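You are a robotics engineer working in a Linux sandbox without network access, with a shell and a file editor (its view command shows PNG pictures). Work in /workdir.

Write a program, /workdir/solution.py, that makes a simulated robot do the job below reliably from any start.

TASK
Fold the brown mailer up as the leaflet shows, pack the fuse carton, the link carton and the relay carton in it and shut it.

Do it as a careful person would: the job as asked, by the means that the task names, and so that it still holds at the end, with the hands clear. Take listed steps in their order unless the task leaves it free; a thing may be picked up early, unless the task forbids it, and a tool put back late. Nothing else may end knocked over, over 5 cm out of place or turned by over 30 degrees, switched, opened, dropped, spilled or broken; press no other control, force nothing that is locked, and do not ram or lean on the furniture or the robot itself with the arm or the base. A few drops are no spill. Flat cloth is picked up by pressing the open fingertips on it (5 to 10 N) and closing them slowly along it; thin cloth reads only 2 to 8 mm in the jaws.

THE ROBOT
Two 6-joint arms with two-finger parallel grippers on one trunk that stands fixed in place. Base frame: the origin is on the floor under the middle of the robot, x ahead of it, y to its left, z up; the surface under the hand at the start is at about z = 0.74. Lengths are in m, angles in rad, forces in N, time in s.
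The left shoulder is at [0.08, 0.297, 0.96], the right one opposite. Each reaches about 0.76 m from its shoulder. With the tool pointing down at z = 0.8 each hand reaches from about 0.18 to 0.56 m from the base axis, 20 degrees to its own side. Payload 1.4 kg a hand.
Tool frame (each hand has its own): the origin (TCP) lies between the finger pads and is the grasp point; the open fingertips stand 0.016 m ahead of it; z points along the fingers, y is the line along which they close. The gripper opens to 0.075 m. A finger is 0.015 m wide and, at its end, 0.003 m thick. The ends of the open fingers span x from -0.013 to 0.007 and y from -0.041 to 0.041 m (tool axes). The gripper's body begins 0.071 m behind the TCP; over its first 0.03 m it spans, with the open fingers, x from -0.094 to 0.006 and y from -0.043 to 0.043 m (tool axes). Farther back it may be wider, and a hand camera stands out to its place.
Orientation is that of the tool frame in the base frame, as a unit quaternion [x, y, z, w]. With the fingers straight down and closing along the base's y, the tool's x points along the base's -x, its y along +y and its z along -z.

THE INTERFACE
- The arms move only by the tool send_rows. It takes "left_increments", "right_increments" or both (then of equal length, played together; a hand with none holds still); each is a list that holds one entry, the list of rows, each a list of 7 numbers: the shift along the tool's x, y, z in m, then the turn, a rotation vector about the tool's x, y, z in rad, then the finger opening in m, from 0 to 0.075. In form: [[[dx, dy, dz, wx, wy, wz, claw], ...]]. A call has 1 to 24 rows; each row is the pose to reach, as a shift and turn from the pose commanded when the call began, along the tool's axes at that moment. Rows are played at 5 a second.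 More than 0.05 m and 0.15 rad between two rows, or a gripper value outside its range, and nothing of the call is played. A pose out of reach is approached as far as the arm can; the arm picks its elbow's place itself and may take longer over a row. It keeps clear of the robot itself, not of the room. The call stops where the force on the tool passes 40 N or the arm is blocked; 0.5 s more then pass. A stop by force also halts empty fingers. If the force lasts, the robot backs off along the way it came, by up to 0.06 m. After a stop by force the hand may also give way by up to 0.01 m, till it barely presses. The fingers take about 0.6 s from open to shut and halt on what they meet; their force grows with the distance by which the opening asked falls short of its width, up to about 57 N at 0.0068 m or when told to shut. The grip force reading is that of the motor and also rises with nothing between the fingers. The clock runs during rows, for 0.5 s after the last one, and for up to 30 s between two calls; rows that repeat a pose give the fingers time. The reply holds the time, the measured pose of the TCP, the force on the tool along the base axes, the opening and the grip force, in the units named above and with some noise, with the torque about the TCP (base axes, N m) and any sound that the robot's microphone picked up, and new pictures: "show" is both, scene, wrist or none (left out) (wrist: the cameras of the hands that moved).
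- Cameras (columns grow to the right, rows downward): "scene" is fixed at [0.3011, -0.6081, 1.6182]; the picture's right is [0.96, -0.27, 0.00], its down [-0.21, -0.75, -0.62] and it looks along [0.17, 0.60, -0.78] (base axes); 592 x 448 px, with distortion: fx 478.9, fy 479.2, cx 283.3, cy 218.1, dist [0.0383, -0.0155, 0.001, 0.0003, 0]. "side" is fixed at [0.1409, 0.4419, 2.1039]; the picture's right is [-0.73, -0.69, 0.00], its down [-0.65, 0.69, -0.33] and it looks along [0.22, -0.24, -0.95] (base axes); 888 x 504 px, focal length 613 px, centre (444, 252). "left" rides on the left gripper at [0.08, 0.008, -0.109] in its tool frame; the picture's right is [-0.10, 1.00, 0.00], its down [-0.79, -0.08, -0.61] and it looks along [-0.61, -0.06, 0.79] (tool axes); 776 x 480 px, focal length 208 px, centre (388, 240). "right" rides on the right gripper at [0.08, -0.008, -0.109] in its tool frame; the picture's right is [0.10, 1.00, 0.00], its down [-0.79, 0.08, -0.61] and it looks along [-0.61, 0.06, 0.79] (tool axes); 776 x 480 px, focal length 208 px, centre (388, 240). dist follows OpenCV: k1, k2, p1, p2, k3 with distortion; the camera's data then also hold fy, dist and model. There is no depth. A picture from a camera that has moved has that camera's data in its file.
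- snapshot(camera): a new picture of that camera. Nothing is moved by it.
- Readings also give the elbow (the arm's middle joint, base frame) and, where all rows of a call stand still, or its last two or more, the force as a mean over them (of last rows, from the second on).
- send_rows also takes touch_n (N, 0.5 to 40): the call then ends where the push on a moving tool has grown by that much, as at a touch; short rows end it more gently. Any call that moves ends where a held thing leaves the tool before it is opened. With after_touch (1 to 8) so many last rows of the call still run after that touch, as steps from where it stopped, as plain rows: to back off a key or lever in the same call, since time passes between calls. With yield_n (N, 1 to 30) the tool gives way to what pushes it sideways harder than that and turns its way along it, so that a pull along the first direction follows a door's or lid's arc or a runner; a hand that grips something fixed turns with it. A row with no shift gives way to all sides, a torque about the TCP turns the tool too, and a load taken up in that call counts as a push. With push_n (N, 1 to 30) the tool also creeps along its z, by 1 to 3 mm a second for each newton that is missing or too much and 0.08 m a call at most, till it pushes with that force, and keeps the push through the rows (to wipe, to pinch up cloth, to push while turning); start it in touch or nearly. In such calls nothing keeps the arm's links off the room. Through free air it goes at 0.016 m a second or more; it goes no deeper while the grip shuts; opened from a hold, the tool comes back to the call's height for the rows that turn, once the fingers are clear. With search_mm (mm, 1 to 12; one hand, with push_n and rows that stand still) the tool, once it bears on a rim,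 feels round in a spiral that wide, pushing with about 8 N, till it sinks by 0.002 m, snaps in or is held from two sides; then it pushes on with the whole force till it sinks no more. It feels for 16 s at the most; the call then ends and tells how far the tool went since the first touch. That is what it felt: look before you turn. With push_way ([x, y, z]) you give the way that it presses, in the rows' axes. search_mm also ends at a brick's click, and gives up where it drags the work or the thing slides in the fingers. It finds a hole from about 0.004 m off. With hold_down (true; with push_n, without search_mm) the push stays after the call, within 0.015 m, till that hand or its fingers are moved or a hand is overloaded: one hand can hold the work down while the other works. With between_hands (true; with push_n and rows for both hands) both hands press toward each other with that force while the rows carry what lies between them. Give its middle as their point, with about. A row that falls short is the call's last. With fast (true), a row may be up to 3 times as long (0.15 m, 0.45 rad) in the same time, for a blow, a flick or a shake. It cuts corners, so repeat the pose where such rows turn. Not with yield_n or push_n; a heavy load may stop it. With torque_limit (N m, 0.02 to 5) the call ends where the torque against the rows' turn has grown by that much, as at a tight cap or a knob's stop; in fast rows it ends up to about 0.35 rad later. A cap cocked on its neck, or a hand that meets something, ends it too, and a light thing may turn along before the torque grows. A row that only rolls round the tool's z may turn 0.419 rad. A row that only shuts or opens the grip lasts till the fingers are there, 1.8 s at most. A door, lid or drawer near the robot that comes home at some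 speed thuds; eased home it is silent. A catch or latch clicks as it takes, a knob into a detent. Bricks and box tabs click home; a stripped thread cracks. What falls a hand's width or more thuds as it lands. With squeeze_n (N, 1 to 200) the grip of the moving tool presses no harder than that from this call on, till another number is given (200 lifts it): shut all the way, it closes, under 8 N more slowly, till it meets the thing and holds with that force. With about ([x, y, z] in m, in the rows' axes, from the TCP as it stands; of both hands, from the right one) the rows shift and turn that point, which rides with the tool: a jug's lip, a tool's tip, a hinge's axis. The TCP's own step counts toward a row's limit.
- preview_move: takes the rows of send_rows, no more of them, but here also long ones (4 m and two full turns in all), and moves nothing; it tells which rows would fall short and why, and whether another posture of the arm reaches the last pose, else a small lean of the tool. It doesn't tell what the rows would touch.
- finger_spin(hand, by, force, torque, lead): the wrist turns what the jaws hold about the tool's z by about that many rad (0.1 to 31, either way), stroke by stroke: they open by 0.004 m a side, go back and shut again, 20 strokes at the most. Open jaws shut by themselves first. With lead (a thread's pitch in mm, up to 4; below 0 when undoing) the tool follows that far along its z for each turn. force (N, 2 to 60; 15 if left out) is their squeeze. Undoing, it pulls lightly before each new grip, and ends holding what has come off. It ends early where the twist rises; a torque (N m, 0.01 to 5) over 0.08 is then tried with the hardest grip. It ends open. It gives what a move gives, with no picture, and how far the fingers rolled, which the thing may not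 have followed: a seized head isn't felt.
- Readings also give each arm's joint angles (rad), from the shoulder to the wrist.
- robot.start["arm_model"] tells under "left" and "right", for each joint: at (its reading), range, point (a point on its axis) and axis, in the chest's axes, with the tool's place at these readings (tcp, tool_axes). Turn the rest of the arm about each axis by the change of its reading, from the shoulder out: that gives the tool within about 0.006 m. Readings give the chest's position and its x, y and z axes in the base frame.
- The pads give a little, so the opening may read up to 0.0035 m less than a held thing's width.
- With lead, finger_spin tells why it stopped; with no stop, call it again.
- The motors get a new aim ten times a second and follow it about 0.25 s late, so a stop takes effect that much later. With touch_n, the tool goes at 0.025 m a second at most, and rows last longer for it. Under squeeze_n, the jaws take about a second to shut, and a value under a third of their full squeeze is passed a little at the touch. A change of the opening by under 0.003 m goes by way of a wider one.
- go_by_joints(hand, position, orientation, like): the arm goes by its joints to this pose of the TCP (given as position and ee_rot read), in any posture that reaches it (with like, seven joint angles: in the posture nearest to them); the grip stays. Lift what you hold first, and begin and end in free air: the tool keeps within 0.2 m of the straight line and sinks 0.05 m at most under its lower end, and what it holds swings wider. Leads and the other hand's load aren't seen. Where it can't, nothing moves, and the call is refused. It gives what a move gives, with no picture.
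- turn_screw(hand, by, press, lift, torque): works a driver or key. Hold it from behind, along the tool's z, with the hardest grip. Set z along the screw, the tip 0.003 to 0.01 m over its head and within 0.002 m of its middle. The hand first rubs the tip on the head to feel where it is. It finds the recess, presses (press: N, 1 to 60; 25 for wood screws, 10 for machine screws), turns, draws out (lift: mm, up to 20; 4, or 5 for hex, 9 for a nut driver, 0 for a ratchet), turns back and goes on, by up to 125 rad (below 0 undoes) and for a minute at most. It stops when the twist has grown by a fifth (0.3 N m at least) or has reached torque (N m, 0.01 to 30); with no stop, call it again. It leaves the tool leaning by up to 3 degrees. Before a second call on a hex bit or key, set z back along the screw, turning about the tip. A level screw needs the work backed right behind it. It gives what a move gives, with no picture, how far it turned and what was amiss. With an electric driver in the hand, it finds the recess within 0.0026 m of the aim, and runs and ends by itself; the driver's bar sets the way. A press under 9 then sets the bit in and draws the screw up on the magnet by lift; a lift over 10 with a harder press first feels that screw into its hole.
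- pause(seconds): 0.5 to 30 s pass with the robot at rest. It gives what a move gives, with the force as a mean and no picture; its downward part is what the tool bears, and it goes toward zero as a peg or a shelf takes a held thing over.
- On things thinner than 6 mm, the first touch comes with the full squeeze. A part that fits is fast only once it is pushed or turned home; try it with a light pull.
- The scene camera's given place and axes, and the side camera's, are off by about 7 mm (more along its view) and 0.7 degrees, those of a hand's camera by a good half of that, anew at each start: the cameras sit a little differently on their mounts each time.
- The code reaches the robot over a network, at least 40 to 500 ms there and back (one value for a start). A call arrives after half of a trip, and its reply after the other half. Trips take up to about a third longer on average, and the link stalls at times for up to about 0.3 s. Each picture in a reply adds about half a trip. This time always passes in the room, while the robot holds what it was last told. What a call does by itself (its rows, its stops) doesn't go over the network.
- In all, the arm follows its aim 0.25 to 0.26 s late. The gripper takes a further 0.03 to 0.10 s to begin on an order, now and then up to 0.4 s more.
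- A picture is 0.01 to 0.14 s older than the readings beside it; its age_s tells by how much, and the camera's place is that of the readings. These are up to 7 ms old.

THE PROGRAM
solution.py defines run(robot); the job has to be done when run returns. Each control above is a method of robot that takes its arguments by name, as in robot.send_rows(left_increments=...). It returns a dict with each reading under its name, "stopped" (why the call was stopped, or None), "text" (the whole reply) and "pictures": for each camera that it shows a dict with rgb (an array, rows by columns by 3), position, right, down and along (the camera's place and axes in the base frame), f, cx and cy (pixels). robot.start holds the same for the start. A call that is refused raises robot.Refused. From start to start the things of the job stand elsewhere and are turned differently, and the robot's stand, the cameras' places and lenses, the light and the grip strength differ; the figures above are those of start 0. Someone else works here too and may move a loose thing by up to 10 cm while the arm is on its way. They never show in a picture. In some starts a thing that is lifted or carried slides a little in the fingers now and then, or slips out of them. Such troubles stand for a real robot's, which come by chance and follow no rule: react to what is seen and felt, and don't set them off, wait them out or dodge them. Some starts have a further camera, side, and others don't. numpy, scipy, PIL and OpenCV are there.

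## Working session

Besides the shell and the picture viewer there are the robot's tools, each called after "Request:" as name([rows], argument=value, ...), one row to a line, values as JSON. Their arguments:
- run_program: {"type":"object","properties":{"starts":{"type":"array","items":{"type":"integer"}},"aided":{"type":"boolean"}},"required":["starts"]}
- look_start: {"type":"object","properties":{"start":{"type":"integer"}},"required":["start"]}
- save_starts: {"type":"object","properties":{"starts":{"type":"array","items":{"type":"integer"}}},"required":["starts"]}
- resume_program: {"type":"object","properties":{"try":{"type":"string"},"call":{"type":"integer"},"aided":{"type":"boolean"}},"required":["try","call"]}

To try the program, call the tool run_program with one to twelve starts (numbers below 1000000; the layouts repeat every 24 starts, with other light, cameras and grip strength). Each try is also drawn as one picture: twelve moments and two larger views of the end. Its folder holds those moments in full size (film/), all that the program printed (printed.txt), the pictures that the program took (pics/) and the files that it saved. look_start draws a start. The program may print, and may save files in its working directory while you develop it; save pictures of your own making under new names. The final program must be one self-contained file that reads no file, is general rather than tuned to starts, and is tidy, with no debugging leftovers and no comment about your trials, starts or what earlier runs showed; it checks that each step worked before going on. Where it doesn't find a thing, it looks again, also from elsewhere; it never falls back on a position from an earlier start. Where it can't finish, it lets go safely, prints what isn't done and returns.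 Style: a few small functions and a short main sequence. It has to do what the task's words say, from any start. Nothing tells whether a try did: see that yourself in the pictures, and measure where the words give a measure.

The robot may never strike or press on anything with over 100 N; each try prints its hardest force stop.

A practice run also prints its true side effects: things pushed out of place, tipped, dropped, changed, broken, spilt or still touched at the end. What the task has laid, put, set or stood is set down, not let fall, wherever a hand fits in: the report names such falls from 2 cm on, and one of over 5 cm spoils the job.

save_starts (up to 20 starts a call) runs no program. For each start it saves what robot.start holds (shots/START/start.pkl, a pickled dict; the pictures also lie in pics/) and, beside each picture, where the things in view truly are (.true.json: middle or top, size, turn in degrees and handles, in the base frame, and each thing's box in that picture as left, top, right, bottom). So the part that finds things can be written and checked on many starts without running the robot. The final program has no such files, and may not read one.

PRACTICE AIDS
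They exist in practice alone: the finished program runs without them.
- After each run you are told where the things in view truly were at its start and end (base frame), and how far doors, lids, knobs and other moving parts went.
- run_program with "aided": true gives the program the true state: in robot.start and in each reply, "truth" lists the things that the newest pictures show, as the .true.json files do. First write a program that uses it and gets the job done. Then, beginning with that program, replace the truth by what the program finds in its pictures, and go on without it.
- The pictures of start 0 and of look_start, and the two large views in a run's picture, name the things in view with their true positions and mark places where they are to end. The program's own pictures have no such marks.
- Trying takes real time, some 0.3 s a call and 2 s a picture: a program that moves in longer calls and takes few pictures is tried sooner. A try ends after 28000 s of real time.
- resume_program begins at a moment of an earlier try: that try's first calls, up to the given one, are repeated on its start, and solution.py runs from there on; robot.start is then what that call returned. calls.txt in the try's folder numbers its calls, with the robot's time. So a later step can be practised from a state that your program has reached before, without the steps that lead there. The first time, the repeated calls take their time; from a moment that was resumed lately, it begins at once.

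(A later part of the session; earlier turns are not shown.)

```bash
cd /workdir && cat src/50_fold.py
```

```text
FRICTION = 0.65


class Worker:
    """A hand at the mailer. Its steps are given from the mailer's middle: x to the hand's own side, y away."""

    def __init__(self, mailer, side, heading=-90):
        self.mailer, self.cell, self.hand = mailer, mailer.cell, mailer.cell.hands[side]
        self.side, self.heading, self.flip = side, heading, np.diag([1, side, 1, 1])

    @property
    def other(self):
        return Worker(self.mailer, -self.side, self.heading)

    @property
    def frame(self):
        return self.mailer.pose @ pose(axes=turn(Z, -90 - self.heading)) @ np.diag([self.side, 1, 1, 1])

    def placed(self, step):
        step = moved(self.frame, step)
        return Step(step.pose @ self.flip, step.gap, step.push * np.repeat([1, self.side], 3))

    def local(self, tool):
        return inv(self.frame) @ tool @ self.flip

    def move(self, *steps, **options):
        self.cell.move({self.hand: [self.placed(step) for step in steps]}, **options)

    def look(self, expect=()):
        self.mailer.look("scene", self.hand.name, expect=expect)

    def look_down(self, expect):
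        """Look from above the mailer, where panels that stand out from it show against the table."""
        self.cell.swing({self.hand: self.placed(touch(np.array([50, -40, 235]), pointing(110, 15), 16 * Z))})
        self.look(expect)

    def approach(self, step):
        """Swing to a step near the mailer, look from there, and follow if it has been moved meanwhile."""
        for _ in range(3):
            self.cell.swing({self.hand: self.placed(step)})
            self.look()
            if norm(offset(self.hand.step.pose, self.placed(step).pose)[:3]) < 15:
                return
        raise Trouble("the mailer does not stay in its place")

    def shift(self, *shifts, gap=None, **options):
        """Stop pressing, then go to places given from where the hand is."""
        here = Step(self.local(self.hand.step.pose), self.hand.gap if gap is None else gap)
        self.move(here, here, *[shifted(here, shift) for shift in shifts], **options)

    def pinch(self, step):
        self.move(step._replace(gap=0), settle=3, squeeze_n=200)
        self.check_pinch()

    def check_pinch(self):
        require(1.2 < self.hand.opening < 6, "the fingers do not hold the card")


def shifted(step, shift):
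    return Step(pose(shift) @ step.pose, step.gap)


def toward(angle):
    return turn(-Y, angle) @ X


def leaning(angle, tilt=35):
    """Tool axes for fingers that lie flat on a panel which has risen by this angle."""
    return turn(-Y, angle - 90) @ pointing(90, tilt)


def arc(start, end):
    return np.linspace(start, end, int(abs(end - start) / 7) + 2)


def through(shape, *stages):
    """The steps that shape gives as its numbers pass through the stages."""
    return [shape(*stage) for pair in zip(stages, stages[1:]) for stage in np.linspace(*pair, 6)[1:]]


def rest(cell, *hands, out=370):
    cell.swing({hand: Step(pose([300, -hand.side * out, 960], pointing(0, 0)), 60) for hand in hands or cell.hands.values()})


def survey(mailer):
    """Find the blank, and picture it from postures like those of the work to come."""
    cell, shots = mailer.cell, []
    postures = [((230, 0, 110), leaning(90, 28)), ((190, 0, 90), leaning(40)), ((150, 60, 110), pointing(134, 38, -120)),
                ((60, -20, 90), leaning(90)), ((40, 0, 90), leaning(122)), ((25, -59, 90), pointing(180, 33)),
                ((60, -60, 100), pointing(90, 0)), ((200, -90, 180), pointing(100, 5))]
    rest(cell)
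    views = cell.views()
    mailer.pose = lying(400, 0, -90)
    for worker in Worker(mailer, -1), Worker(mailer, 1):
        for place, axes in postures:
            cell.swing({worker.hand: worker.placed(touch(np.array(place), axes, 16 * Z, 60))})
            shots.append((*cell.views(worker.hand.name), worker.hand, worker.hand.joints))
        rest(cell, worker.hand)
    scene, = cell.views("scene")
    require(np.mean(scene.table[views[0].card]) < 0.004, "the blank has been moved meanwhile")
    mailer.find(views)
    calibrate(cell, mailer, scene, shots)


def press(worker, place, axes, gap, force):
    steps = [touch(place, axes, (6, 0, 16), gap, -push * Z) for push in (0, force)]
    worker.cell.swing({worker.hand: worker.placed(shifted(steps[0], 90 * Z))})
    worker.move(shifted(steps[0], 6 * Z))
    worker.move(*steps, speed=15)


def glide(middle, way, degrees):
    """Stages of a turn about a point which at the same time goes its way."""
    return [pose(share * way) @ hinge(middle, Z, share * degrees) for share in np.linspace(0, 1, 12)]


def upright(hand, place):
    """The steepest tool axes with which the arm reaches a place on the table."""
    way = (place - hand.chain.points[0])[:2]
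    heading = np.degrees(np.arctan2(way[1], way[0]))
    return pointing(heading, max(-8, (norm(way) - 440) / 4.3), -heading)


def press_tracks(cell, stages):
    """The ways of two small panels, one for each hand, that stay in easy reach for as many stages as can be."""
    small, front = both_halves([(127, -88), (135, 0), (203, 0), (127, 88), (118, 185), (0, 265)]), (0, -85)

    def tracks(spots):
        pair = np.array([[carry(stage, (*spot, CARD)) for stage in stages] for spot in spots])
        reach = np.max([norm((track - hand.chain.points[0])[:, :2], axis=1) for track, hand in zip(pair, cell.hands.values())], 0)
        count = np.cumprod((reach < 520) & (np.min(pair, 0)[:, 0] > 345) & ((pair[0] - pair[1])[:, 1] > 170)).sum()
        return ((count - 1) / (3 if front in spots else 1), -reach.max()), pair[:, :count]

    _, best = max(map(tracks, product([*small, front], repeat=2)), key=lambda rated: rated[0])
    require(best.shape[1] > 1, "the blank cannot be reached with both hands")
    return best


def drag(mailer, way, degrees):
    """Slide and turn the flat blank under the fingertips of both hands."""
    cell, paths = mailer.cell, {}
    stages = [stage @ mailer.pose for stage in glide(carry(mailer.pose, MIDDLE), way, degrees)]
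    for hand, places in zip(cell.hands.values(), press_tracks(cell, stages)):
        pushes = [8 * (FRICTION * step / (norm(step) + 0.05) - Z) for step in np.diff(places, axis=0, append=places[-1:])]
        paths[hand] = [touch(place, upright(hand, place), (3, 0, 16), 0, push) for place, push in zip(places, pushes)]
    cell.swing({hand: shifted(path[0], 70 * Z) for hand, path in paths.items()})
    cell.move({hand: [shifted(path[0], 6 * Z)] for hand, path in paths.items()})
    cell.move({hand: [shifted(path[0], 0 * Z), *path] for hand, path in paths.items()}, speed=25)
    cell.move({hand: [shifted(path[-1], height * Z) for height in (0, 90)] for hand, path in paths.items()})
    note(f" drag {len(places)} aimed {stages[len(places) - 1][:2, 3].round()} {heading_of(stages[len(places) - 1]):.0f}")


def sideways(side, out):
    """The pose at which the front wall faces one hand and the lid the other."""
    return lying(403, -side * out, 90 - 90 * side)


def line_up(mailer, side):
    """Bring the blank near, then turn it sideways. It lags behind the fingers, most of all when pushed away."""
    goal = sideways(side, 45) @ hinge(MIDDLE, Z, 16 * side)
    for _ in range(9):
        mailer.search()
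        way, degrees = carry(goal, MIDDLE) - carry(mailer.pose, MIDDLE), heading_of(goal @ inv(mailer.pose))
        if -20 < way[0] < 40 and abs(way[1]) < 22 and abs(degrees) < 15:
            return rest(mailer.cell)
        degrees *= norm(way) < 70
        drag(mailer, way * (1.05 + 10 / (norm(way) + 5)) + abs(degrees) / 5 * X, 1.15 * degrees)
    raise Trouble("the blank does not follow the fingers")


def span(worker, crease, width, now):
    """Grip a panel between its crease and its edge and tip it up, so that the edge stays off the table."""
    x, y, _ = crease = crease + CARD / 2 * Z
    width = (width * toward(now) + CARD / 2 * toward(now - 90))[0]
    gap, wide = width + 7, min(75, width + 12)

    def at_edge(clear, push=0 * Z):
        return touch(np.array([x + width + clear, y, 0]), leaning(84, 14), (6, -gap / 2, 16), gap, push)

    def at_crease(tip, order, down, share=1):
        """One fingertip holds the crease down with its share of the force while the hand tips about it."""
        spread = order if order == gap else np.interp(tip, [9, 26], [gap - 2, width])
        force = down * Z + np.interp(tip, [-2.6, 6, 30, 50], [0, 5.5, 5.5, 1]) * toward(tip)
        return touch(crease - np.interp(tip, [9, 26], [inside, inside - 3.5]) * X, leaning(90 + tip, 14),
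                     (6, spread / 2, 16), order, -force, (6, spread * (share - 0.5), 16))

    worker.approach(shifted(at_edge(5), 65 * Z))
    worker.move(shifted(at_edge(5), 6 * Z))
    worker.move(at_edge(5, -2 * Z), at_edge(-2, -2 * Z - 2 * X), speed=20, settle=1)
    inside = x + 2 - carry(worker.local(worker.hand.at), (6, gap / 2, 16))[0]
    angle = next((tip for tip in np.arange(52 - now, 25, -2) if worker.hand.reaches(worker.placed(at_crease(tip, 0, 0)))), 25)
    with suppress(Trouble):
        worker.move(at_crease(-2.6, gap, 4, 0.5), at_crease(-2.6, gap, 13, 0.85), settle=2)
        for down, share, squeeze in (13, 0.85, 9), (20, 0.9, 9), (20, 0.9, 17):
            worker.move(at_crease(-2.6, 0, down, share), settle=1, squeeze_n=squeeze)
        note(" span closed")
        worker.move(*[at_crease(tip, 0, 20) for tip in (-2, -1.2, -0.4, 0.4, 1.2, 3, 6, 9, 13, 17, *arc(21, angle))], speed=40)
        note(f" span {angle:.0f} inside {inside:.0f} g {worker.hand.opening - width:.1f}")
        if worker.hand.opening > width - 12:
            worker.move(*[at_crease(angle - 12, order, down) for order, down in [(0, 15), (wide, 7), (wide, 0)]], speed=40)
    worker.shift(15 * Z, speed=40, squeeze_n=200)
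    worker.move(shifted(at_edge(5), 65 * Z))


def on_card(crease, angle, reach, force=0 * Z):
    """The fingers pinching a panel that stands at an angle, so far from its crease."""
    return touch(crease + reach * toward(angle), leaning(angle), 16 * Z, 0, force)


def take_edge(worker, name, crease, width):
    """Tip a flat panel up, get the outer finger under it and pinch it. Gives how far from the crease."""
    angles, reach = worker.mailer.angles, width - 24
    for _ in range(5):
        if angles[name] + angles["back"] < 18:
            span(worker, crease * [1, 1, 0] + CARD / 2 * Z, width, max(0, angles[name]))
            worker.look({name: angles[name] + 12})
    now = angles[name] + angles["back"]
    require(now >= 18, "the edge stays on the table")
    ready, way = on_card(crease, max(38, now - 12), reach), 35 * (X if now < 50 else toward(now))
    ready = ready._replace(gap=2 * (reach * toward(38)[2] - 8) / toward(38)[0])
    worker.cell.swing({worker.hand: worker.placed(shifted(ready, way + 45 * Z))})
    worker.move(shifted(ready, way), ready, speed=40)
    worker.pinch(ready)
    note("scoop")
    return reach


def work_crease(worker, steps, seconds, **options):
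    """Card springs back: bend the panel far over and let the crease set there."""
    worker.move(*steps, **options)
    for waited in range(0, seconds, 30):
        worker.cell.pause(min(30, seconds - waited))
    note("over")


def let_go(worker, gap=26, back=60):
    worker.shift(0 * Z, -back * worker.local(worker.hand.at)[:3, 2], gap=gap, speed=60)
    note(" left")


def tow(worker, goal):
    """Slide the mailer to a pose by the wall that the hand pinches."""
    mailer, hand = worker.mailer, worker.hand
    stages = glide(mailer.pose[:3, 3], (goal - mailer.pose)[:3, 3], heading_of(goal @ inv(mailer.pose)))
    worker.cell.move({hand: [moved(stage, hand.step) for stage in stages]})
    mailer.pose = goal


def raise_front(mailer, side):
    worker, crease = Worker(mailer, side, 90 - 90 * side), np.array([59, 28, CARD / 2])
    mailer.loose = ["front"]
    reach = take_edge(worker, "front", crease, 62.7)
    over = [on_card(crease, angle, reach, -angle / 35 * Z) for angle in arc(84, 139)]
    work_crease(worker, [on_card(crease, angle, reach, -2 * Z) for angle in arc(38, 84)] + over, 60)
    worker.move(*over[::-1])
    tow(worker, sideways(side, -62))
    let_go(worker)
    rest(worker.cell, worker.hand)
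    mailer.look(expect={"front": 83})
    require(mailer.angles["front"] > 70, "the front wall has sprung back")


def raise_back(mailer, side):
    """The back wall is led by the tuck flap, at the far end of the lid, while the other hand holds the floor down."""
    worker, crease = Worker(mailer, side, 90 + 90 * side), np.array([59, 0, CARD / 2])
    mailer.loose, now = ["front", "tuck"], max(0, mailer.angles["back"])
    reach = take_edge(worker, "tuck", crease + 177.2 * toward(now), 57.1)
    mailer.loose.append("back")

    def lift(angle, force=0):
        return on_card(crease + 177.2 * toward(angle), np.interp(angle, [48, 142], [38, 112]), reach,
                       1.5 * toward(angle + 90) - force * toward(angle))

    press(worker.other, np.array([20, -10, CARD]), leaning(74, 16), 0, 12)
    worker.move(*[lift(angle) for angle in arc(now + 3, 98)], lift(98, 5))
    note(" 98")
    worker.other.shift(75 * toward(80), [140, 0, 80])
    rest(worker.cell, worker.other.hand)
    over = [lift(angle, np.interp(angle, [98, 125], [5, 3])) for angle in arc(98, 142)]
    work_crease(worker, over, 60)
    worker.move(*over[::-1], *[lift(angle, 3) for angle in arc(98, 84)])
    let_go(worker)
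    worker.shift([-130, 0, 10])
    mailer.look(expect={"back": 79, "tuck": -7})
    require(mailer.angles["back"] > 60, "the back wall has sprung back")


def front_grip(gap=0, force=0):
    return touch(np.array([25, -59, 40]), pointing(180, 33), 16 * Z, gap, -force * Z)


def release(mailer):
    if mailer.holder:
        let_go(Worker(mailer, mailer.holder.side))
        rest(mailer.cell, mailer.holder)
        mailer.holder = None


def hold_front(worker):
    """Pinch the front wall and press it to the table."""
    def ready():
        return moved(hinge(-59 * Y, X, 90 - worker.mailer.angles["front"]), front_grip(30))

    if worker.mailer.holder is not worker.hand:
        release(worker.mailer)
        worker.approach(shifted(ready(), 60 * Z))
        worker.move(ready(), speed=60)
        worker.pinch(ready())
        worker.mailer.holder = worker.hand
        worker.move(front_grip(0, 8))
        note(" hold front")


def face_robot(worker):
    hold_front(worker)
    worker.move(front_grip(0, 1))
    tow(worker, lying(420, 0, -90))
    worker.move(front_grip(0, 8))
    worker.mailer.look()
    require(abs(heading_of(worker.mailer.pose) + 90) < 8, "the mailer has not turned along")


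def fold_ear(worker, name):
    """Lead an ear round its upright crease with a fingertip."""
    wall, crease, axis, _ = PANELS[name, 1]
    along, force, axes = (-89, 0, pointing(190, 35)) if wall == "front" else (89, 0.7, pointing(134, 38, -120))
    angles = worker.mailer.angles

    def lead(angle, clear=6):
        frame = panel_frames(angles)[wall] @ hinge(crease, axis, angle)
        spot = np.interp(angle, [0, 60], [147, 139]), along, -clear
        return touch(carry(frame, spot), axes, 16 * Z, 0, force * angle / 150 * frame[:3, 2])

    hold_front(worker.other)
    worker.approach(shifted(lead(0, 30), [70, 0, 60]))
    worker.move(shifted(lead(0, 30), 40 * X), lead(0, 30))
    work_crease(worker, [lead(angle) for angle in arc(0, 152)], 20, speed=50)
    worker.move(*[lead(angle) for angle in arc(152, 70)], speed=50)
    worker.shift([70, -10, 40])
    worker.look({(name, worker.side): 88})
    require(angles[name, worker.side] > 65, f"the {name} has sprung back")


def tuck_grip(angles, gap=0, force=0):
    frames, nod = panel_frames(angles), sum(angles.get(name, 0) for name in ("back", "lid", "tuck")) - 90
    return touch(carry(frames["tuck"], (56, 273, CARD / 2)), turn(X, max(4 - nod / 2, nod)) @ pointing(180, 42), 16 * Z, gap,
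                 -force * frames["lid"][:3, 1])


def pinch_tuck(worker):
    """Take the standing lid by the corner of its tuck flap and draw it upright."""
    angles = worker.mailer.angles
    worker.approach(shifted(tuck_grip(angles, 70), [90, -20, 0]))
    worker.move(shifted(tuck_grip(angles, 70), 60 * X), tuck_grip(angles, 70), tuck_grip({"back": 90}, 30), speed=60)
    worker.pinch(tuck_grip({"back": 90}))
    worker.move(tuck_grip({"back": 90}, force=5), speed=40)
    note(" upright")


def raise_side(worker):
    """Lift the mailer so that the fingers get under a side flap, set it down again and lead the flap up to the ears."""
    def under(angle):
        """At first the flap's edge rests on the sloping back of the shut fingers, then their tip leads it."""
        edge, slope = [103.4, 0, CARD / 2] + 130 * toward(angle) + CARD / 2 * toward(angle - 90), max(angle, 49)
        tip = edge - np.interp(angle, [12, 50], [20, 25]) * toward(slope) + 3.5 * toward(slope - 90)
        return touch(tip + np.interp(angle, [30, 80], [-42, -15]) * Y, leaning(33, 25), 16 * Z)

    worker.approach(shifted(under(12), [40, 0, 50]))
    worker.other.move(front_grip(), moved(pose(32 * Z) @ hinge(np.array([25, 0, 40]), Y, 3), front_grip()))
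    note("lifted")
    worker.move(shifted(under(12), 40 * X), under(12), speed=50)
    worker.other.move(front_grip(), front_grip(0, 14), speed=50)
    note("down")
    worker.move(*[under(angle) for angle in arc(12, 90)], speed=60)
    note(" under")
    worker.look({("outer", worker.side): 84})
    require(worker.mailer.angles["outer", worker.side] > 55, "the side flap has not come up")
    worker.move(*through(astride_side, (90, 83, 43, 33, 22), (90, 128, 47, 40, 22)), speed=50)
    note(" 135")
    worker.move(*through(astride_side, (90, 128, 47, 40, 22), (90, 136, 55, 46, 10), (80, 153, 53, 44, 8), (70, 166, 50, 42, 6)), speed=50)
    note("prebent")


def astride_side(outer, inner, reach, lean, clear=4.5, force=0):
    """One finger so far down the inner wall, the other behind the outer wall, as these point at their angles."""
    top, outward = [103.4, -5, CARD / 2] + 63 * toward(outer) + 3.4 * toward(outer + 90), toward(outer - 90)
    tip = top + reach * toward(inner) + 4.5 * toward(inner - 90)
    gap = np.clip(((top - tip) @ outward + clear) / (toward(lean - 90) @ outward), 1, 75)
    return touch(tip, leaning(lean, 25), (0, gap / 2, 16), gap, -force * Z, (0, gap / 2, 4))


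def seat_tabs(worker):
    """Bring the inner wall round till its tabs spring into their slots, then press them home by the wall top."""
    flat, pressed, steep = (90, 213, 17, 33, 6, 0), (90, 213, 17, 33, 6, 25), (90, 250, 50, 79, 4.5, 0)
    worker.move(*through(astride_side, (90, 190, 38, 52, 4.5, 0), (90, 232, 47, 66, 4.5, 0), steep), speed=50)
    for _ in range(3):
        note(" steep")
        worker.move(*through(astride_side, steep, (90, 267, 45, 89, 4.5, 0), (90, 270, 49, 90, 4.2, 0)), speed=10, settle=2)
        note(" home")
        worker.move(astride_side(90, 270, 54, 90, 4.2), speed=10, settle=1)
        note(" slid")
        worker.move(astride_side(90, 266, 55, 89, 5), settle=2)
        note(" eased")
        worker.move(*through(astride_side, (90, 266, 55, 89, 5, 0), steep, (90, 222, 35, 53, 6, 0), flat, pressed), speed=50, settle=2)
        note("pressed")
        if worker.cell.clicks:
            break
        worker.move(*through(astride_side, pressed, (90, 236, 15, 58, 4.5, 8), steep), speed=20)
    worker.move(astride_side(*flat), *[shifted(astride_side(90, 195, 20, 35, 10), shift) for shift in (3 * Z, [60, -20, 50])], speed=60)


def roll_side(worker):
    """Roll a side flap over the ears. For the first one the other hand draws the back wall upright, so that its ear lies low."""
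    mailer, holder = worker.mailer, worker.other
    outer, rim, inner = [(name, worker.side) for name in ("outer", "rim", "inner")]
    rolled = dict.fromkeys((outer, rim, inner), 90)
    hold_front(holder)
    if mailer.angles[inner]:
        worker.approach(shifted(astride_side(55, 160, 42, 35, 14), [40, 0, 60]))
        worker.move(shifted(astride_side(55, 160, 42, 35, 14), [30, 0, 20]), astride_side(70, 166, 50, 42, 6), speed=50)
    else:
        raise_side(worker)
    mailer.angles.update({outer: 74, rim: 80, inner: 10})
    if mailer.angles["inner", holder.side]:
        worker.cell.pause(15)
    else:
        release(mailer)
        pinch_tuck(holder)
    worker.move(*through(astride_side, (70, 166, 50, 42, 6), (82, 174, 44, 46, 5), (90, 190, 38, 52, 4.5)), speed=50)
    note(" astride 190")
    mailer.angles.update({outer: 52, rim: 55, inner: 60})
    seat_tabs(worker)
    if not mailer.holder:
        let_go(holder, 40, 50)
        rest(worker.cell, holder.hand)
    mailer.loose = ["lid"]
    mailer.angles.update({"back": 87, "front": 87, "tuck": -1, ("front ear", worker.side): 90, ("back ear", worker.side): 90})
    worker.look_down(rolled)
    require(worker.cell.clicks or mailer.angles[outer] > 82, "the tabs have not gone home")
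    mailer.angles.update(rolled)
    worker.cell.clicks = 0
    rest(worker.cell, worker.hand)
```

```bash
cd /workdir && cat src/60_pack.py src/70_shut.py src/90_main.py
```

```text
SHELF = [(530, 385), (470, 462), (440, 395), (420, 535)]


def seek(cell, *cartons):
    """Look for cartons, from other places too, and give their poses."""
    views = []
    for out in (370, 520, 240):
        rest(cell, out=out)
        views += cell.views()
        frames = [locate(views, carton) for carton in cartons]
        if all(frame is not None for frame in frames):
            return frames
    raise Trouble("a carton is not found")


def carton_grip(carton, tilt=32, lean=0, skew=0, quarters=0):
    """The open fingers at two sides of a carton, in its own axes."""
    axes = turn(Z, skew + 90 * quarters) @ turn(X, lean) @ pointing(0, tilt)
    return touch((carton.size[2] - 15) * Z, axes, 16 * Z, min(75, carton.size[1 - quarters] + 24 + abs(skew) / 2))


def all_grips(carton):
    """Grips for a carton that lies anyhow, the plainest first."""
    turns = product((10, 0, 20, 32, 43), (0, 8, -8), (0, 12, -12, 24, -24, 35, -35), range(1 + (carton.size[0] < 60)))
    return [carton_grip(carton, *each) for each in sorted(turns, key=lambda each: np.abs(each) @ [0, 2, 1, 20])]


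def first_in_reach(hand, frames, grips):
    """The first pose of a carton, taken from either end, and the first grip with which the hand reaches it."""
    for frame, grip in product(frames, grips):
        for end in sorted([frame, frame @ hinge(Z, Z, 180)], key=lambda end: -(end @ grip.pose)[:, 0] @ hand.step.pose[:, 0]):
            if hand.reaches(*[shifted(moved(end, grip), height * Z) for height in (0, 70)]):
                return end, grip
    return None, None


def nearer_hand(cell, frame):
    return cell.left if frame[1, 3] > 0 else cell.right


def pick(cell, carton, frame, grips, height):
    """Lift a carton with the first of the grips that is in reach. Gives the hand and how it holds the carton."""
    hand = nearer_hand(cell, frame)
    for looks in range(4):
        frame, grip = first_in_reach(hand, [frame], grips)
        require(grip, f"the {carton.name} is out of reach")
        above = shifted(moved(frame, grip), 70 * Z)
        if looks and row_count(hand.step, above, 50) < 3:
            break
        cell.swing({hand: above})
        frame = locate(cell.views(hand.name, "scene"), carton)
        require(frame is not None, f"the {carton.name} is no longer there")
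    cell.move({hand: [above, shifted(above, -48 * Z)]}, speed=60)
    cell.move({hand: [shifted(above, -70 * Z)]}, speed=25)
    hand.berth = hand.step._replace(gap=0)
    cell.move({hand: [hand.berth]}, settle=4, squeeze_n=25)
    cell.move({hand: [shifted(hand.berth, height * Z)]}, speed=60)
    note(f"picked {carton.name}", hand.name)
    require(hand.opening > 20, f"the {carton.name} is not in the fingers")
    skew = (heading_of(grip.pose @ hinge(Z, Z, 90)) + 45) % 90 - 45
    return hand, moved(hinge(Z, Z, -skew), grip._replace(gap=0))


def set_down(cell, hand, step, height, clear):
    cell.move({hand: [shifted(step, height * Z), shifted(step, 8 * Z)]})
    cell.move({hand: [step._replace(push=np.r_[-2 * Z, 0, 0, 0])]}, speed=20)
    note(" down")
    step, hand.berth = step._replace(gap=min(75, hand.opening + clear)), None
    cell.move({hand: [step, step, step, shifted(step, max(70, height) * Z)]}, speed=60)


def park(mailer, carton):
    """Set a carton aside, clear of the blank and of the hands' ways, and turned as it is to be packed."""
    cell = mailer.cell
    frame, *others = seek(cell, carton, *[other for other in CARTONS if other != carton])
    hand, grip = pick(cell, carton, frame, all_grips(carton), 40)
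    taken = np.concatenate([mailer.outline(), *[carry(other, np.outer([-1, 0, 1], 40 * X)) for other in others]])
    spots = sorted([lying(x, -hand.side * y, 0) for x, y in SHELF], key=lambda spot: -min(60, *norm(taken - spot[:3, 3], axis=1)))
    spot, grip = first_in_reach(hand, spots, [grip])
    require(grip, "no free place is in reach")
    set_down(cell, hand, moved(spot, grip), 40, 20)


def pack(mailer, carton):
    cell, place, grips = mailer.cell, pose([*carton.place, CARD], turn(Z, 90)), [carton_grip(carton)]
    release(mailer)
    frame, = seek(cell, carton)
    inside = all(abs(inv(mailer.pose) @ frame)[:2, 3] < [95, 57])
    if not inside and (abs(frame[1, 0]) > 0.5 or not first_in_reach(nearer_hand(cell, frame), [frame], grips)[1]):
        park(mailer, carton)
        frame, = seek(cell, carton)
    hand, grip = pick(cell, carton, frame, grips, 79 if inside else 40)
    beside = moved(mailer.pose @ pose([230 * hand.side, 0, 82], turn(Z, 90)), grip)
    cell.move({hand: [beside if inside else shifted(beside, -42 * Z)]})
    mailer.look("scene", hand.name)
    cell.move({hand: [beside]})
    set_down(cell, hand, moved(mailer.pose @ place, grip), 79, 7)
    note("packed", hand.name)
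    require(shows(*cell.views(hand.name), carton, mailer.pose @ place), f"the {carton.name} is not seen in the mailer")
    cell.move({hand: [shifted(beside, 18 * Z)._replace(gap=60)]})


def on_wing(angles, angle, spot):
    _, crease, axis, _ = PANELS["wing", 1]
    return carry(panel_frames(angles)["lid"] @ hinge(crease, axis, angle), spot)


def break_wing(worker):
    """A push on the wing would only bend the lid: pinch the wing and twist it till its crease gives."""
    def pinched(angle, gap=0, angles={"back": 90}):
        return touch(on_wing(angles, angle, (119, 192, CARD / 2)), pointing(174 - angle, 58), 16 * Z, gap)

    ready = pinched(0, 60, worker.mailer.angles)
    worker.move(shifted(ready, 55 * X), ready, pinched(0, 30), speed=60)
    worker.pinch(pinched(0))
    worker.move(*[pinched(angle) for angle in arc(0, 84)], speed=60)
    note(" twisted")
    worker.move(*[pinched(angle) for angle in arc(84, 38)], speed=60)
    let_go(worker, 30, 65)


def fold_wing(worker):
    """One finger leads the wing round, the other stays behind the lid, till they pinch it almost flat."""
    angles, wing = worker.mailer.angles, ("wing", worker.side)

    def astride(angle, clear=5, behind=26):
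        tip = on_wing(angles, angle, (136, 192, -clear))
        gap = np.clip(on_wing(angles, 0, (0, 192, -behind))[1] - tip[1], 1, 75)
        return touch(tip, turn(X, 9 - angle / 13) @ pointing(180, 60), (0, gap / 2, 16), gap)

    hold_front(worker.other)
    worker.approach(shifted(astride(0, 30), [70, -25, 50]))
    if angles[wing] < 25:
        break_wing(worker)
    worker.move(shifted(astride(0, 30), 40 * X), astride(0, 30), speed=50)
    work_crease(worker, [astride(angle) for angle in arc(0, 160)] + [astride(164, 0, 0)], 10, speed=50)
    worker.move(*[astride(angle) for angle in arc(160, 75)], speed=50)
    worker.shift([50, -65, 20])
    worker.look_down({wing: 97})
    require(angles[wing] > 75, "the wing has sprung back")


def fold_tuck(worker):
    """Crease the tuck flap, with the lid leant back to suit the wrist."""
    steps = [tuck_grip({"back": 88, "lid": lid, "tuck": tuck}, force=2) for lid, tuck in np.linspace((0, 12), (-30, 108), 14)]
    hold_front(worker.other)
    pinch_tuck(worker)
    worker.move(*steps, speed=70)
    note(" tuck bent")
    worker.check_pinch()
    worker.move(tuck_grip({"back": 88, "lid": -15, "tuck": 84}), tuck_grip({"back": 88, "tuck": 58}), speed=70)
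    let_go(worker, 40, 60)
    worker.mailer.angles.update(lid=-6, tuck=58)


def hold_side(worker):
    """Take the outer edge of a side wall's top between the fingertips and press it down, clear of the lid's way."""
    def at_edge(out, up, force=0):
        return touch(np.array([99 + out, -25, 66 + up]), leaning(42, 20), (6, 4.5, 16), 9, -force * (Z + X / 8))

    worker.approach(at_edge(60, 50))
    worker.move(at_edge(25, 8), speed=60)
    worker.move(at_edge(6, 3.5), at_edge(-3, 3), at_edge(-3, 0), at_edge(-3, 0, 16), speed=20, settle=2)
    note("holds", worker.hand.name)
    require(worker.hand.lag < 12, "the fingers have slid off the side wall")


def square_back(worker):
    """Draw the back wall upright, so that the shut lid reaches the front wall."""
    def behind(clear, force=0):
        return touch(np.array([-10, 63 + clear, 54]), pointing(173, 33), 16 * Z, 0, -force * Y)

    worker.move(shifted(behind(18), 35 * Z), behind(18), speed=60)
    worker.move(behind(4), behind(0, 9), speed=20, settle=3)
    note(" squared")
    worker.move(behind(10), speed=40)


def shut(worker):
    """Draw the lid forward, take its corner between the fingers so that the tuck flap curls in, and press it home."""
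    angles = worker.mailer.angles

    def astride(lid, depth, nod, tilt, gap, back, down):
        """The far finger's tip on the lid, so deep behind the tuck flap's crease, pushing back and down."""
        spot = carry(panel_frames({"back": 90, "lid": lid})["lid"], (15, 236.2 - depth, 0))
        return touch(spot, turn(X, nod) @ pointing(180, tilt), (6, -gap / 2, 16), gap, back * Y - down * Z)

    def lead(*stages):
        for pair in zip(stages, stages[1:]):
            worker.move(*through(astride, *pair), speed=40)
            note(f" lead {pair[1][:3]}")

    start = angles["lid"] + 1.5 * (angles["back"] - 90) - 16, 12, 8, 46, 1, 0, 0
    tucked = 82, 36, 20, 27, 38, 1, 2
    release(worker.mailer)
    hold_side(worker.other)
    worker.approach(shifted(astride(*start), [130, 0, 25]))
    worker.move(shifted(astride(*start), 25 * Z), astride(*start), speed=60)
    lead(start, (47, 12, -5, 48, 1, 0, 0), (48, 14, -5, 48, 52, 0, 0), (50, 26, 19, 46, 50, 1, 1.5), (53, 36, 28, 39, 42, 2, 2.5),
         (71, 37, 44, 29, 42, 2.5, 2), tucked)
    require(worker.hand.lag < 10, "the tuck flap has caught on something")
    lead(tucked, (87, 34, 0, 25, 38, 0, 2), (90, 34, -3, 25, 38, -1, 8))
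    note("pressed", worker.hand.name)
    worker.cell.pause(20)
    worker.shift(25 * Z, speed=60)
    square_back(worker)
    for each in worker, worker.other:
        each.shift(30 * Z, [70, -20, 90], speed=60)
    rest(worker.cell)
    worker.mailer.look(expect={"back": 90, "lid": 90, "tuck": 90})
    note("shut")
    require(angles["lid"] > 72, "the lid has come up again")


def withdraw(cell, hand):
    """Put back a carton that the hand carries, let go of anything else, and back out of the work."""
    if hand.berth and hand.opening > 15:
        cell.move({hand: [shifted(hand.step, (hand.berth.pose[2, 3] + 79 - hand.step.pose[2, 3]) * Z)]})
        set_down(cell, hand, hand.berth, 79, 20)
    here, hand.berth = Step(hand.step.pose, min(75, hand.opening + 20)), None
    if here.pose[2, 3] < 940 or here.pose[0, 3] > 340:
        out = shifted(here, -60 * here.pose[:3, 2])
        for step in here, out, shifted(out, [0, -40 * hand.side, max(0, 870 - out.pose[2, 3])]):
            cell.move({hand: [step]}, speed=60, settle=1, squeeze_n=200)


def attempt(mailer, work, *arguments):
    """Do a piece of work; where it goes wrong, back off, look for the mailer and begin again."""
    cell = mailer.cell
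    for number in range(4):
        try:
            if number and work is not survey:
                mailer.search()
            return work(*arguments)
        except (Trouble, cell.robot.Refused) as trouble:
            print(f"{work.__name__}: {trouble}")
        mailer.holder = None
        for hand, move in product(cell.hands.values(), (withdraw, rest)):
            with suppress(Trouble, cell.robot.Refused):
                move(cell, hand)
    raise Trouble(f"{work.__name__} keeps going wrong")


def fold_up(mailer, do):
    do(survey, mailer)
    for carton in CARTONS:
        do(park, mailer, carton)
    side = 1 if abs(heading_of(mailer.pose)) < 90 else -1
    first, second = Worker(mailer, side), Worker(mailer, -side)
    do(line_up, mailer, side)
    do(raise_front, mailer, side)
    do(raise_back, mailer, -side)
    do(face_robot, second)
    for worker, name in product((first, second), ("back ear", "front ear")):
        do(fold_ear, worker, name)
    for worker in second, first:
        do(roll_side, worker)


def fill(mailer, do):
    for carton in CARTONS:
        do(pack, mailer, carton)


def close(mailer, do):
    left, right = Worker(mailer, -1), Worker(mailer, 1)
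    do(fold_wing, right)
    do(fold_wing, left)
    do(fold_tuck, left)
    do(shut, left)


def run(robot):
    mailer = Mailer(Cell(robot))
    stages = {"folding the mailer up": fold_up, "packing the cartons": fill, "shutting the mailer": close}
    for done, stage in enumerate(stages.values()):
        try:
            stage(mailer, partial(attempt, mailer))
        except Trouble as trouble:
            print(f"Stopped, as {trouble}. Not done: {', '.join(list(stages)[done:])}.")
            return
    print("The mailer is folded, packed and shut.")
```

```bash
cd /workdir && cat src/25_view.py src/40_see.py; cat exp/dev.py
```

```text
def edge_samples():
    """Points along the edges of all panels: the panel's number, the point, and the way the edge runs."""
    samples = []
    for number, (*_, outline) in enumerate(PANELS.values()):
        for start, way in zip(outline, np.roll(outline, -1, 0) - outline):
            count = max(1, int(norm(way) / 5))
            samples += [(number, [*(start + way * (i + 0.5) / count), 0], [*(way / norm(way)), 0]) for i in range(count)]
    return [np.array(column) for column in zip(*samples)]


EDGES = edge_samples()
SLABS = [np.array([(x, y, z) for x, y in outline for z in (0, CARD)]) for *_, outline in PANELS.values()]


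def camera_pose(picture):
    axes = np.transpose([picture["right"], picture["down"], picture["along"]])
    return pose(1000 * np.array(picture["position"]), Rotation.from_matrix(axes).as_matrix())


class View:
    """A picture, its colours, and the pose of its camera."""

    def __init__(self, picture, eye):
        self.eye = eye
        self.focal = np.array([picture["f"], picture.get("fy", picture["f"])])
        self.centre = np.array([picture["cx"], picture["cy"]])
        self.distortion = np.array(picture.get("dist", np.zeros(5)), float)
        rgb = cv2.GaussianBlur(np.float32(picture["rgb"]), (0, 0), 0.6)
        self.hsv = cv2.cvtColor(rgb, cv2.COLOR_RGB2HSV)
        self.tint = (rgb[..., 0] - rgb[..., 1]) / (rgb.sum(2) + 20)
        self.table = (self.tint < -0.06) & self.coloured(170, 25, 0.15) & (self.hsv[..., 2] > 45)
        self.card = (self.tint > 0.035) & self.coloured(31, 12, 0.22) | (self.hsv[..., 2] < 100) & self.coloured(52, 18, 0.27)
        self.cover = np.float32(self.card) - self.table

    def coloured(self, hue, spread, saturation):
        return (abs((self.hsv[..., 0] - hue + 180) % 360 - 180) < spread) & (self.hsv[..., 1] > saturation) & (self.hsv[..., 2] > 25)

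    def project(self, points, frames=np.eye(4)):
        """Pixels of points that are given in one frame, or each in its own."""
        frames = inv(self.eye) @ frames
        points = np.einsum("...ij,...j->...i", frames[..., :3, :3], points) + frames[..., :3, 3]
        flat = points[..., :2] / np.maximum(points[..., 2:], 10)
        k1, k2, p1, p2, k3 = self.distortion
        square = np.minimum((flat ** 2).sum(-1, keepdims=True), 1.5)
        scale = 1 + square * (k1 + square * (k2 + square * k3)) + 2 * flat @ [[p2], [p1]]
        return self.centre + self.focal * (flat * scale + square * [p2, p1])

    def ground(self, pixels, height=0):
        """Where the rays through pixels come down to a height over the table."""
        flat = cv2.undistortPoints(((pixels - self.centre) / self.focal).reshape(-1, 1, 2), np.eye(3), self.distortion)
        rays = np.c_[flat[:, 0], np.ones(len(flat))] @ self.eye[:3, :3].T
        return self.eye[:3, 3] + rays * (TABLE + height - self.eye[2, 3]) / np.minimum(rays[:, 2:], -0.01)

    def silhouette(self, frames):
        mask = np.zeros(self.tint.shape, np.uint8)
        counts = [len(slab) for slab in SLABS]
        pixels = np.int32(16 * self.project(np.concatenate(SLABS), np.repeat(frames, counts, 0)))
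        for corners in np.split(pixels, np.cumsum(counts[:-1])):
            cv2.fillConvexPoly(mask, cv2.convexHull(corners), 1, shift=4)
        return mask

    def overlap(self, frames):
        """How much more card than table the picture shows where the panels would be."""
        mask = self.silhouette(frames)
        return cv2.mean(self.cover, mask)[0] * cv2.countNonZero(mask)

    def match(self, frames, reach):
        """Pair the panels' outline with nearby borders of card and table. Gives the misses as a function of frames."""
        panel, points, along = [np.concatenate([column, column]) for column in EDGES]
        low, high, ahead = [self.project(points + shift, frames[panel]) for shift in (0, CARD * Z, along)]
        normal = (ahead - low)[:, ::-1] * np.repeat([[1, -1], [-1, 1]], len(panel) // 2, 0)
        normal /= norm(normal, axis=1, keepdims=True) + 1e-9
        points = points + np.outer(((high - low) * normal).sum(1) > 0, CARD * Z)
        pixels = self.project(points, frames[panel])
        free = map_coordinates(self.silhouette(frames), (pixels + 2.5 * normal).T[::-1], order=0, cval=1) == 0
        panel, points, pixels, normal = panel[free], points[free], pixels[free], normal[free]

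        steps = np.arange(-reach - 2.5, reach + 2.6, 0.5)
        line, cover = [map_coordinates(image, (pixels + steps[:, None, None] * normal).T[::-1], order=1)
                       for image in (self.tint, self.cover)]
        drop = (line[:, 4:-6] - line[:, 6:-4]) * (cover[:, :-10] - cover[:, 10:] > 1.5)
        best, found = drop.argmax(1), drop.max(1) > 0.01
        ramp = np.take_along_axis(line, best[:, None] + np.arange(11), 1)[found]
        border = steps[best[found]] + (((ramp - ramp[:, -1:]) / (ramp[:, :1] - ramp[:, -1:])).clip(0, 1).sum(1) - 0.5) / 2
        return lambda frames: ((self.project(points[found], frames[panel[found]]) - pixels[found]) * normal[found]).sum(1) - border


def fit_edges(views, arrange, spread, reaches):
    """The numbers, likely within spread, for which the panels that arrange gives fit the borders in the views."""
    numbers, unit = np.zeros(len(spread)), np.eye(len(spread))
    for reach in reaches:
        frames = arrange(numbers * spread)
        matches = [view.match(frames, reach) for view in views]

        def misses(numbers):
            frames = arrange(numbers * spread)
            return np.concatenate([match(frames) for match in matches])

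        miss, change = misses(numbers), 0 * numbers
        slopes = np.array([misses(numbers + 1e-3 * way) - miss for way in unit]) / 1e-3
        for tolerance in np.geomspace(reach, reach / 5, 6):
            weighed = slopes * 0.2 / (1 + ((miss + change @ slopes) / tolerance) ** 2)
            change = -np.linalg.solve(weighed @ slopes.T + unit, weighed @ miss + numbers)
        numbers += change
    miss = misses(numbers)
    trace("fit", len(miss), np.median(np.r_[abs(miss), 9]).round(2), numbers.round(1) if len(numbers) == 18 else "")
    if len(miss) < 40 or np.median(abs(miss)) > 1.5:
        raise Trouble("the mailer's outline is not found in the pictures")


def climb(merit, numbers, steps):
    """Change one number after another, by ever smaller steps, as long as the merit grows."""
    numbers, best = np.array(numbers, float), merit(numbers)
    for scale in (4, 2, 1):
        before = None
        while best != before:
            before = best
            for change in np.r_[np.diag(steps), -np.diag(steps)] * scale:
                if (value := merit(numbers + change)) > best:
                    numbers, best = numbers + change, value
    return numbers


class Mailer:
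    """Where the mailer is and how far each of its panels is folded, as last seen."""

    def __init__(self, cell):
        self.cell, self.pose, self.angles = cell, None, dict.fromkeys(PANELS, 0)
        self.loose, self.free, self.holder = [], [], None

    def numbers(self):
        return np.r_[self.pose[:2, 3], heading_of(self.pose), [self.angles[name] for name in self.free]]

    def arrange(self, numbers):
        self.pose = lying(*numbers[:3])
        self.angles.update(zip(self.free, numbers[3:]))
        return self.pose @ np.array([frame for name, frame in panel_frames(self.angles).items() if name])

    def outline(self):
        panel, points, _ = EDGES
        return np.array([carry(frame, point) for frame, point in zip(self.arrange(self.numbers())[panel], points)])

    def merit(self, views):
        def overlap(numbers):
            frames = self.arrange(numbers)
            return sum(view.overlap(frames) for view in views)
        return overlap

    def find(self, views):
        """Search the whole table."""
        borders = [view.card & (cv2.dilate(np.uint8(view.table), np.ones((7, 7))) > 0) for view in views]
        places = [place for view, border in zip(views, borders) if border.any()
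                  for place in view.ground(np.argwhere(border)[::5, ::-1]) if norm(place[:2]) < 750]
        require(places, "no card is seen on the table")
        self.free, merit = [], self.merit(views)
        starts = [(*(np.median(places, 0) - turn(Z, heading) @ MIDDLE)[:2], heading) for heading in range(0, 360, 30)]
        self.arrange(max((climb(merit, start, [8, 8, 3]) for start in starts + [self.numbers()]), key=merit))
        for name in self.loose:
            self.free = [name]
            self.arrange(max([self.numbers()] + [[*self.numbers()[:3], angle] for angle in range(0, 91, 10)], key=merit))

    def fit(self, views):
        def likely(numbers):
            return merit(numbers) - 3 * abs(numbers - start).sum() - norm((numbers - start)[3:]) ** 2 / 3

        start, merit = self.numbers(), self.merit(views)
        for steps in [1, 1, 0.4], [5, 5, 2]:
            self.arrange(climb(likely, self.numbers(), steps + len(self.free) * [2]))
        self.free += [name for name in ("front", "back", "tuck") if self.angles[name] and name not in self.free]
        best = self.numbers()
        fit_edges(views, lambda change: self.arrange(best + change), np.array([20, 20, 10] + len(self.free) * [4]), [8, 5, 3])

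    def search(self):
        views = self.cell.views()
        self.find(views)
        self.free = list(self.loose)
        self.fit(views)

    def look(self, *cameras, expect=()):
        """Measure the mailer anew. expect: the angles toward which panels have just been folded."""
        views, expect = self.cell.views(*cameras), dict(expect)
        self.free = [name for name in PANELS if name in expect or name in self.loose]
        before, merit = self.numbers(), self.merit(views)
        self.angles.update(expect)
        way = self.numbers() - before
        self.arrange(before + way * max(np.linspace(0, 1, 7), key=lambda share: merit(before + share * way) + 150 * share))
        self.fit(views)


def calibrate(cell, mailer, scene, shots):
    """Learn from pictures of the flat blank how the arms are misread and how the cameras sit."""
    start, eye, mounts = mailer.numbers(), cell.scene, {hand: hand.mount for hand in cell.hands.values()}

    def arrange(numbers):
        cell.scene = scene.eye = eye @ nudge(numbers[3:9])
        for (hand, mount), own in zip(mounts.items(), numbers[9:].reshape(2, 3, 6)):
            shoulder = pose(hand.chain.points[0])
            hand.bias, hand.mount, hand.base = own[0], mount @ nudge(own[1]), shoulder @ nudge(own[2]) @ inv(shoulder)
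        for view, hand, joints in shots:
            view.eye = hand.true(joints) @ hand.mount
        return mailer.arrange(start + numbers[:3])

    arm = np.r_[0.01, 0.01, 0.01, 0.05, 0.03, 0.03, np.repeat([4, 0.007, 15, 0.02], 3)]
    fit_edges([scene] + [view for view, *_ in shots], arrange,
              np.r_[40, 40, 8, np.repeat([10, 0.012], 3), arm, arm], [40, 30, 20, 12, 6, 3, 3])


Carton = namedtuple("Carton", "name size colour place")
CARTONS = [Carton("fuse carton", (85, 34, 28), (358, 16, 0.5), (-48, 6)),
           Carton("link carton", (75, 40, 24), (50, 9, 0.58), (45, 6)),
           Carton("relay carton", (50, 36, 30), (218, 16, 0.5), (-3, 6))]
CORNERS = np.array([(x, y, z) for x in (-0.5, 0.5) for y in (-0.5, 0.5) for z in (0, 1)])
COMPASS = np.array([turn(Z, angle)[:2, 0] for angle in range(0, 360, 15)]).T


def spot_carton(view, carton):
    """The poses at which a carton would look like a patch of its colour in a view, each with its miss in mm."""
    sides, label = view.coloured(*carton.colour), (view.cover == 0) & (view.hsv[..., 2] > 125)
    mask = cv2.morphologyEx(np.uint8(sides | label), cv2.MORPH_CLOSE, np.ones((5, 5)))
    patches = cv2.connectedComponents(cv2.morphologyEx(mask, cv2.MORPH_OPEN, np.ones((3, 3))))[1]
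    found = []
    for patch in np.flatnonzero(np.bincount(patches[sides & (patches > 0)]) > 20):
        pixels = np.argwhere(patches == patch)[:, ::-1]
        extent, middle = (pixels @ COMPASS).max(0) + 0.5, view.ground(pixels.mean(0), carton.size[2] / 2)[0]
        if norm(middle[:2]) < 950 and middle[0] > 150:
            fit = min((least_squares(lambda numbers: (view.project(CORNERS * carton.size, lying(*numbers)) @ COMPASS).max(0) - extent,
                                     [*middle[:2], heading], max_nfev=15) for heading in (5, 65, 125)), key=lambda fit: fit.cost)
            miss = np.sqrt(np.mean(fit.fun ** 2))
            if miss < 0.8 + 0.04 * np.ptp(pixels, axis=0).mean():
                found.append(((miss + 0.5) * norm(middle - view.eye[:3, 3]) / view.focal[0], lying(*fit.x)))
    return found


def locate(views, carton):
    """The pose of a carton according to the view that shows it best, or None."""
    return min([spot for view in views for spot in spot_carton(view, carton)], key=lambda spot: spot[0], default=(0, None))[1]


def shows(view, carton, frame):
    """Whether a view has a carton's colour where that carton should be."""
    mask = np.zeros(view.tint.shape, np.uint8)
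    cv2.fillConvexPoly(mask, cv2.convexHull(np.int32(view.project(CORNERS * carton.size, frame))), 1)
    trace("shows", np.sum(view.coloured(*carton.colour) & (mask > 0)) / max(1, mask.sum()))
    return np.sum(view.coloured(*carton.colour) & (mask > 0)) > 0.04 * mask.sum()

import pickle,os,sys,time,copy
np.set_printoptions(precision=1,suppress=True,linewidth=200)
LOG=open('log.txt','w'); REC=[]; TR=[]
def log(*a): print(*a,file=LOG,flush=True)
_print=print
def print(*a,**k):
    _print(*a,**k)
    if not k: _print('!!',D.n,*a,file=LOG,flush=True)
def trace(*a):
    TR.append(a)
    if a[0]!='fit': log('  ',*a)
STD={'stops so far','taken','stopped','text','clock','pictures','truth','chest position','chest axes'}
SHORT={'front wall':'front','back wall':'back','lid':'lid','tuck flap':'tuck'}
for _s,_n in((1,'right '),(-1,'left ')):
    for _a,_b in(('outer','outer wall'),('rim','wall top'),('inner','inner wall'),('wing','lid wing'),('front ear',)*2,('back ear',)*2): SHORT[_n+_b]=(_a,_s)
wrap=lambda a,p=360:(a+p/2)%p-p/2
nm=lambda n:n if isinstance(n,str) else n[0].replace(' ear','E')+'LR'[n[1]>0]
HK=('bias','base','mount','gap','plan','push','joints','force','opening')
class Spy:
    def __init__(s,robot):
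        s.r=robot; s.Refused=robot.Refused; s.fake=type(robot).__name__=='FakeRobot'; s.start=robot.start
        s.no=int(sys.argv[1]) if s.fake else int(os.getcwd().split('start')[-1].split('_')[0])
        s.n=0; s.A={}; s.A0={}; s.M=s.M0=None; s.K={}; s.G=np.eye(4); s.m=None; s.S={}; s.last=None; s.clock=0; s.see(robot.start)
    def see(s,r):
        for t in r.get('truth') or []:
            if 'now' in t and t['name'][13:] in SHORT: s.A[SHORT[t['name'][13:]]]=t['now']
            if t['name']=='brown mailer': s.M=(*[round(1000*v) for v in t['centre'][:2]],round(t['yaw']),t['tilt'])
            if t['name'].endswith('carton'): s.K[t['name']]=(*[round(1000*v) for v in t['centre']],round(t['yaw']),t.get('tilt'))
    def keep(s):
        m=s.m
        if m: s.S[s.n]=copy.deepcopy(dict(h={h.name:{k:getattr(h,k) for k in HK} for h in m.cell.hands.values()},scene=m.cell.scene,m={k:v for k,v in vars(m).items() if k not in('cell','holder')},holder=m.holder and m.holder.side,d={k:getattr(s,k) for k in('A','M','K','G','n')}))
    def __getattr__(s,name):
        def call(**k):
            s.keep(); r=getattr(s.r,name)(**k); s.n+=1; s.see(r); s.clock=r.get('clock',s.clock)
            s.last=next((h for h in('left','right') if h+'_increments' in k),s.last)
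            x={a:v for a,v in r.items() if a not in STD and not a.startswith(('left_','right_')) and 'allow' not in a}
            if x or r['stopped']: log('  #',s.n,x or '',r['stopped'] or '')
            REC.append(dict(n=s.n,call=name,r={a:v for a,v in r.items() if a!='pictures'},pics=r['pictures'],A=dict(s.A),M=s.M,K=dict(s.K))); return r
        return call
def note(tag='',*cams):
    m=D.m; h=getattr(m.cell,D.last or 'left')
    if not D.fake and PICS and not tag.startswith(' '):
        for cam in('scene',*cams): D.snapshot(camera=cam)
    Bi=inv(m.pose); ch={n:a for n,a in D.A.items() if abs(a-D.A0.get(n,0))>.9}; D.A0.update(ch)
    log(D.n,f'{D.clock:.0f}s',tag.strip(),f"{h.name[0]} e{(carry(Bi@h.at,16*Z)-carry(Bi@h.step.pose,16*Z)).round().astype(int)} F{(Bi[:3,:3]@h.force).round().astype(int)} g{h.opening:.1f}".replace('  ',' ').replace('[ ','['),D.M if D.M!=D.M0 else '',' '.join(f'{nm(k)}={v:.0f}' for k,v in ch.items())); D.M0=D.M
    if D.fake: log('      ',D.r.report())
def judge(m,err=None):
    if not D.M:
        log(D.n,'   look',TR[-1][1:3],m.numbers().round())
        if err: raise err
        return
    P=D.G@lying(*D.M[:3]); e=offset(P,m.pose); e=np.r_[e[:2],np.degrees(e[5])]; ea={n:m.angles[n]-D.A.get(n,0) for n in m.free}
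    bad=norm(e[:2])>7 or abs(e[2])>3; worse=[n for n,v in ea.items() if abs(v)>15]
    if not D.fake: log(D.n,'   look',*TR[-1][1:3],e.round(),' '.join(f'{nm(n)}{v:+.0f}' for n,v in ea.items() if abs(v)>2.5),'BAD' if bad or worse else '',err or '')
    if D.fake or HELP and bad: m.pose=P
    for n in [n for n in PANELS if n in m.free or m.angles[n]] if D.fake else worse if HELP else []: m.angles[n]=D.A.get(n,0)
    if err and not HELP: raise err
def install():
    global locate,calibrate,shows,survey,attempt
    att=attempt
    def attempt(m,w,*a): log(D.n,'==',w.__name__,*[x if isinstance(x,(str,int)) else getattr(x,'side','') if isinstance(x,Worker) else getattr(x,'name','') for x in a],f'{D.clock:.0f}s'); return att(m,w,*a)
    fit,loc,cal,init=Mailer.fit,locate,calibrate,Mailer.__init__
    def i(m,c): init(m,c); D.m=m
    def f(m,views):
        try: D.fake or fit(m,views)
        except Trouble as e: return judge(m,e)
        judge(m)
    def l(views,c):
        k=D.K.get(c.name); P=k and D.G@lying(k[0],k[1],k[3])
        if D.fake: return P
        p=loc(views,c)
        log(D.n,'   locate',c.name[:5],len(views),k,None if p is None else np.r_[(p-P)[:2,3],wrap(heading_of(p)-heading_of(P),180)].round() if k else np.r_[p[:2,3],heading_of(p)].round()); return p
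    def k(c,m,*a):
        cal(c,m,*a); log(D.n,'calibrated',TR[-1][1:3],m.numbers(),D.M,*[np.degrees(h.bias[3:]) for h in c.hands.values()])
        if D.M: D.G=m.pose@inv(lying(*D.M[:3]))
    Mailer.__init__,Mailer.fit,locate,calibrate=i,f,l,k
    if D.fake:
        class V: table=np.zeros(1); card=np.ones(1,bool); overlap=lambda f:0
        Cell.views=lambda c,*a:c.pause(.5) or [V]*len(a or 'abc'); Mailer.find=f; calibrate=lambda *a:note(' surveyed'); shows=lambda *a:True
def restore(run,n):
    S=pickle.load(open(f'/workdir/runs/{run}_start{D.no}/states.pkl','rb')); D.start=S['start']; S=S[n]; m=Mailer(Cell(D))
    for h in m.cell.hands.values(): vars(h).update(S['h'][h.name])
    vars(m).update(S['m']); m.cell.scene=S['scene']; m.holder=m.cell.hands.get(S['holder']); vars(D).update(S['d']); return m
def known():
    S=pickle.load(open(f'/workdir/runs/061_start{D.no}/states.pkl','rb'))[58]; m=Mailer(Cell(D))
    for h in m.cell.hands.values(): vars(h).update({k:S['h'][h.name][k] for k in('bias','base','mount')})
    m.pose=S['m']['pose']; m.cell.scene=S['scene']; D.G=S['d']['G']; rest(m.cell); return m
def fresh(**A):
    m=Mailer(Cell(D)); m.pose=D.r.B; rest(m.cell); D.r.set({(k if k[-1] not in'LR' else (k[:-1].replace('E',' ear'),1 if k[-1]=='R' else -1)):v for k,v in A.items()}); m.look(expect={n:0 for n in PANELS if nm(n) in A}); m.loose=['lid'] if 'innerL' in A else [n for n in('front','back','tuck') if n in A]; return m
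PICS,HELP=True,False
_run=run
def run(robot):
    global D
    D=Spy(robot); install(); t0=time.time()
    try: go()
    except Trouble as e: log('TROUBLE',e)
    finally:
        D.keep(); log('END',D.n,f'{D.clock:.0f}s real {time.time()-t0:.0f}s',D.M,D.K,' '.join(f'{nm(k)}={v:.0f}' for k,v in D.A.items()))
        pickle.dump(REC,open('rec.pkl','wb')); pickle.dump(dict(D.S,start=D.start),open('states.pkl','wb'))
def go(): _run(D)
```

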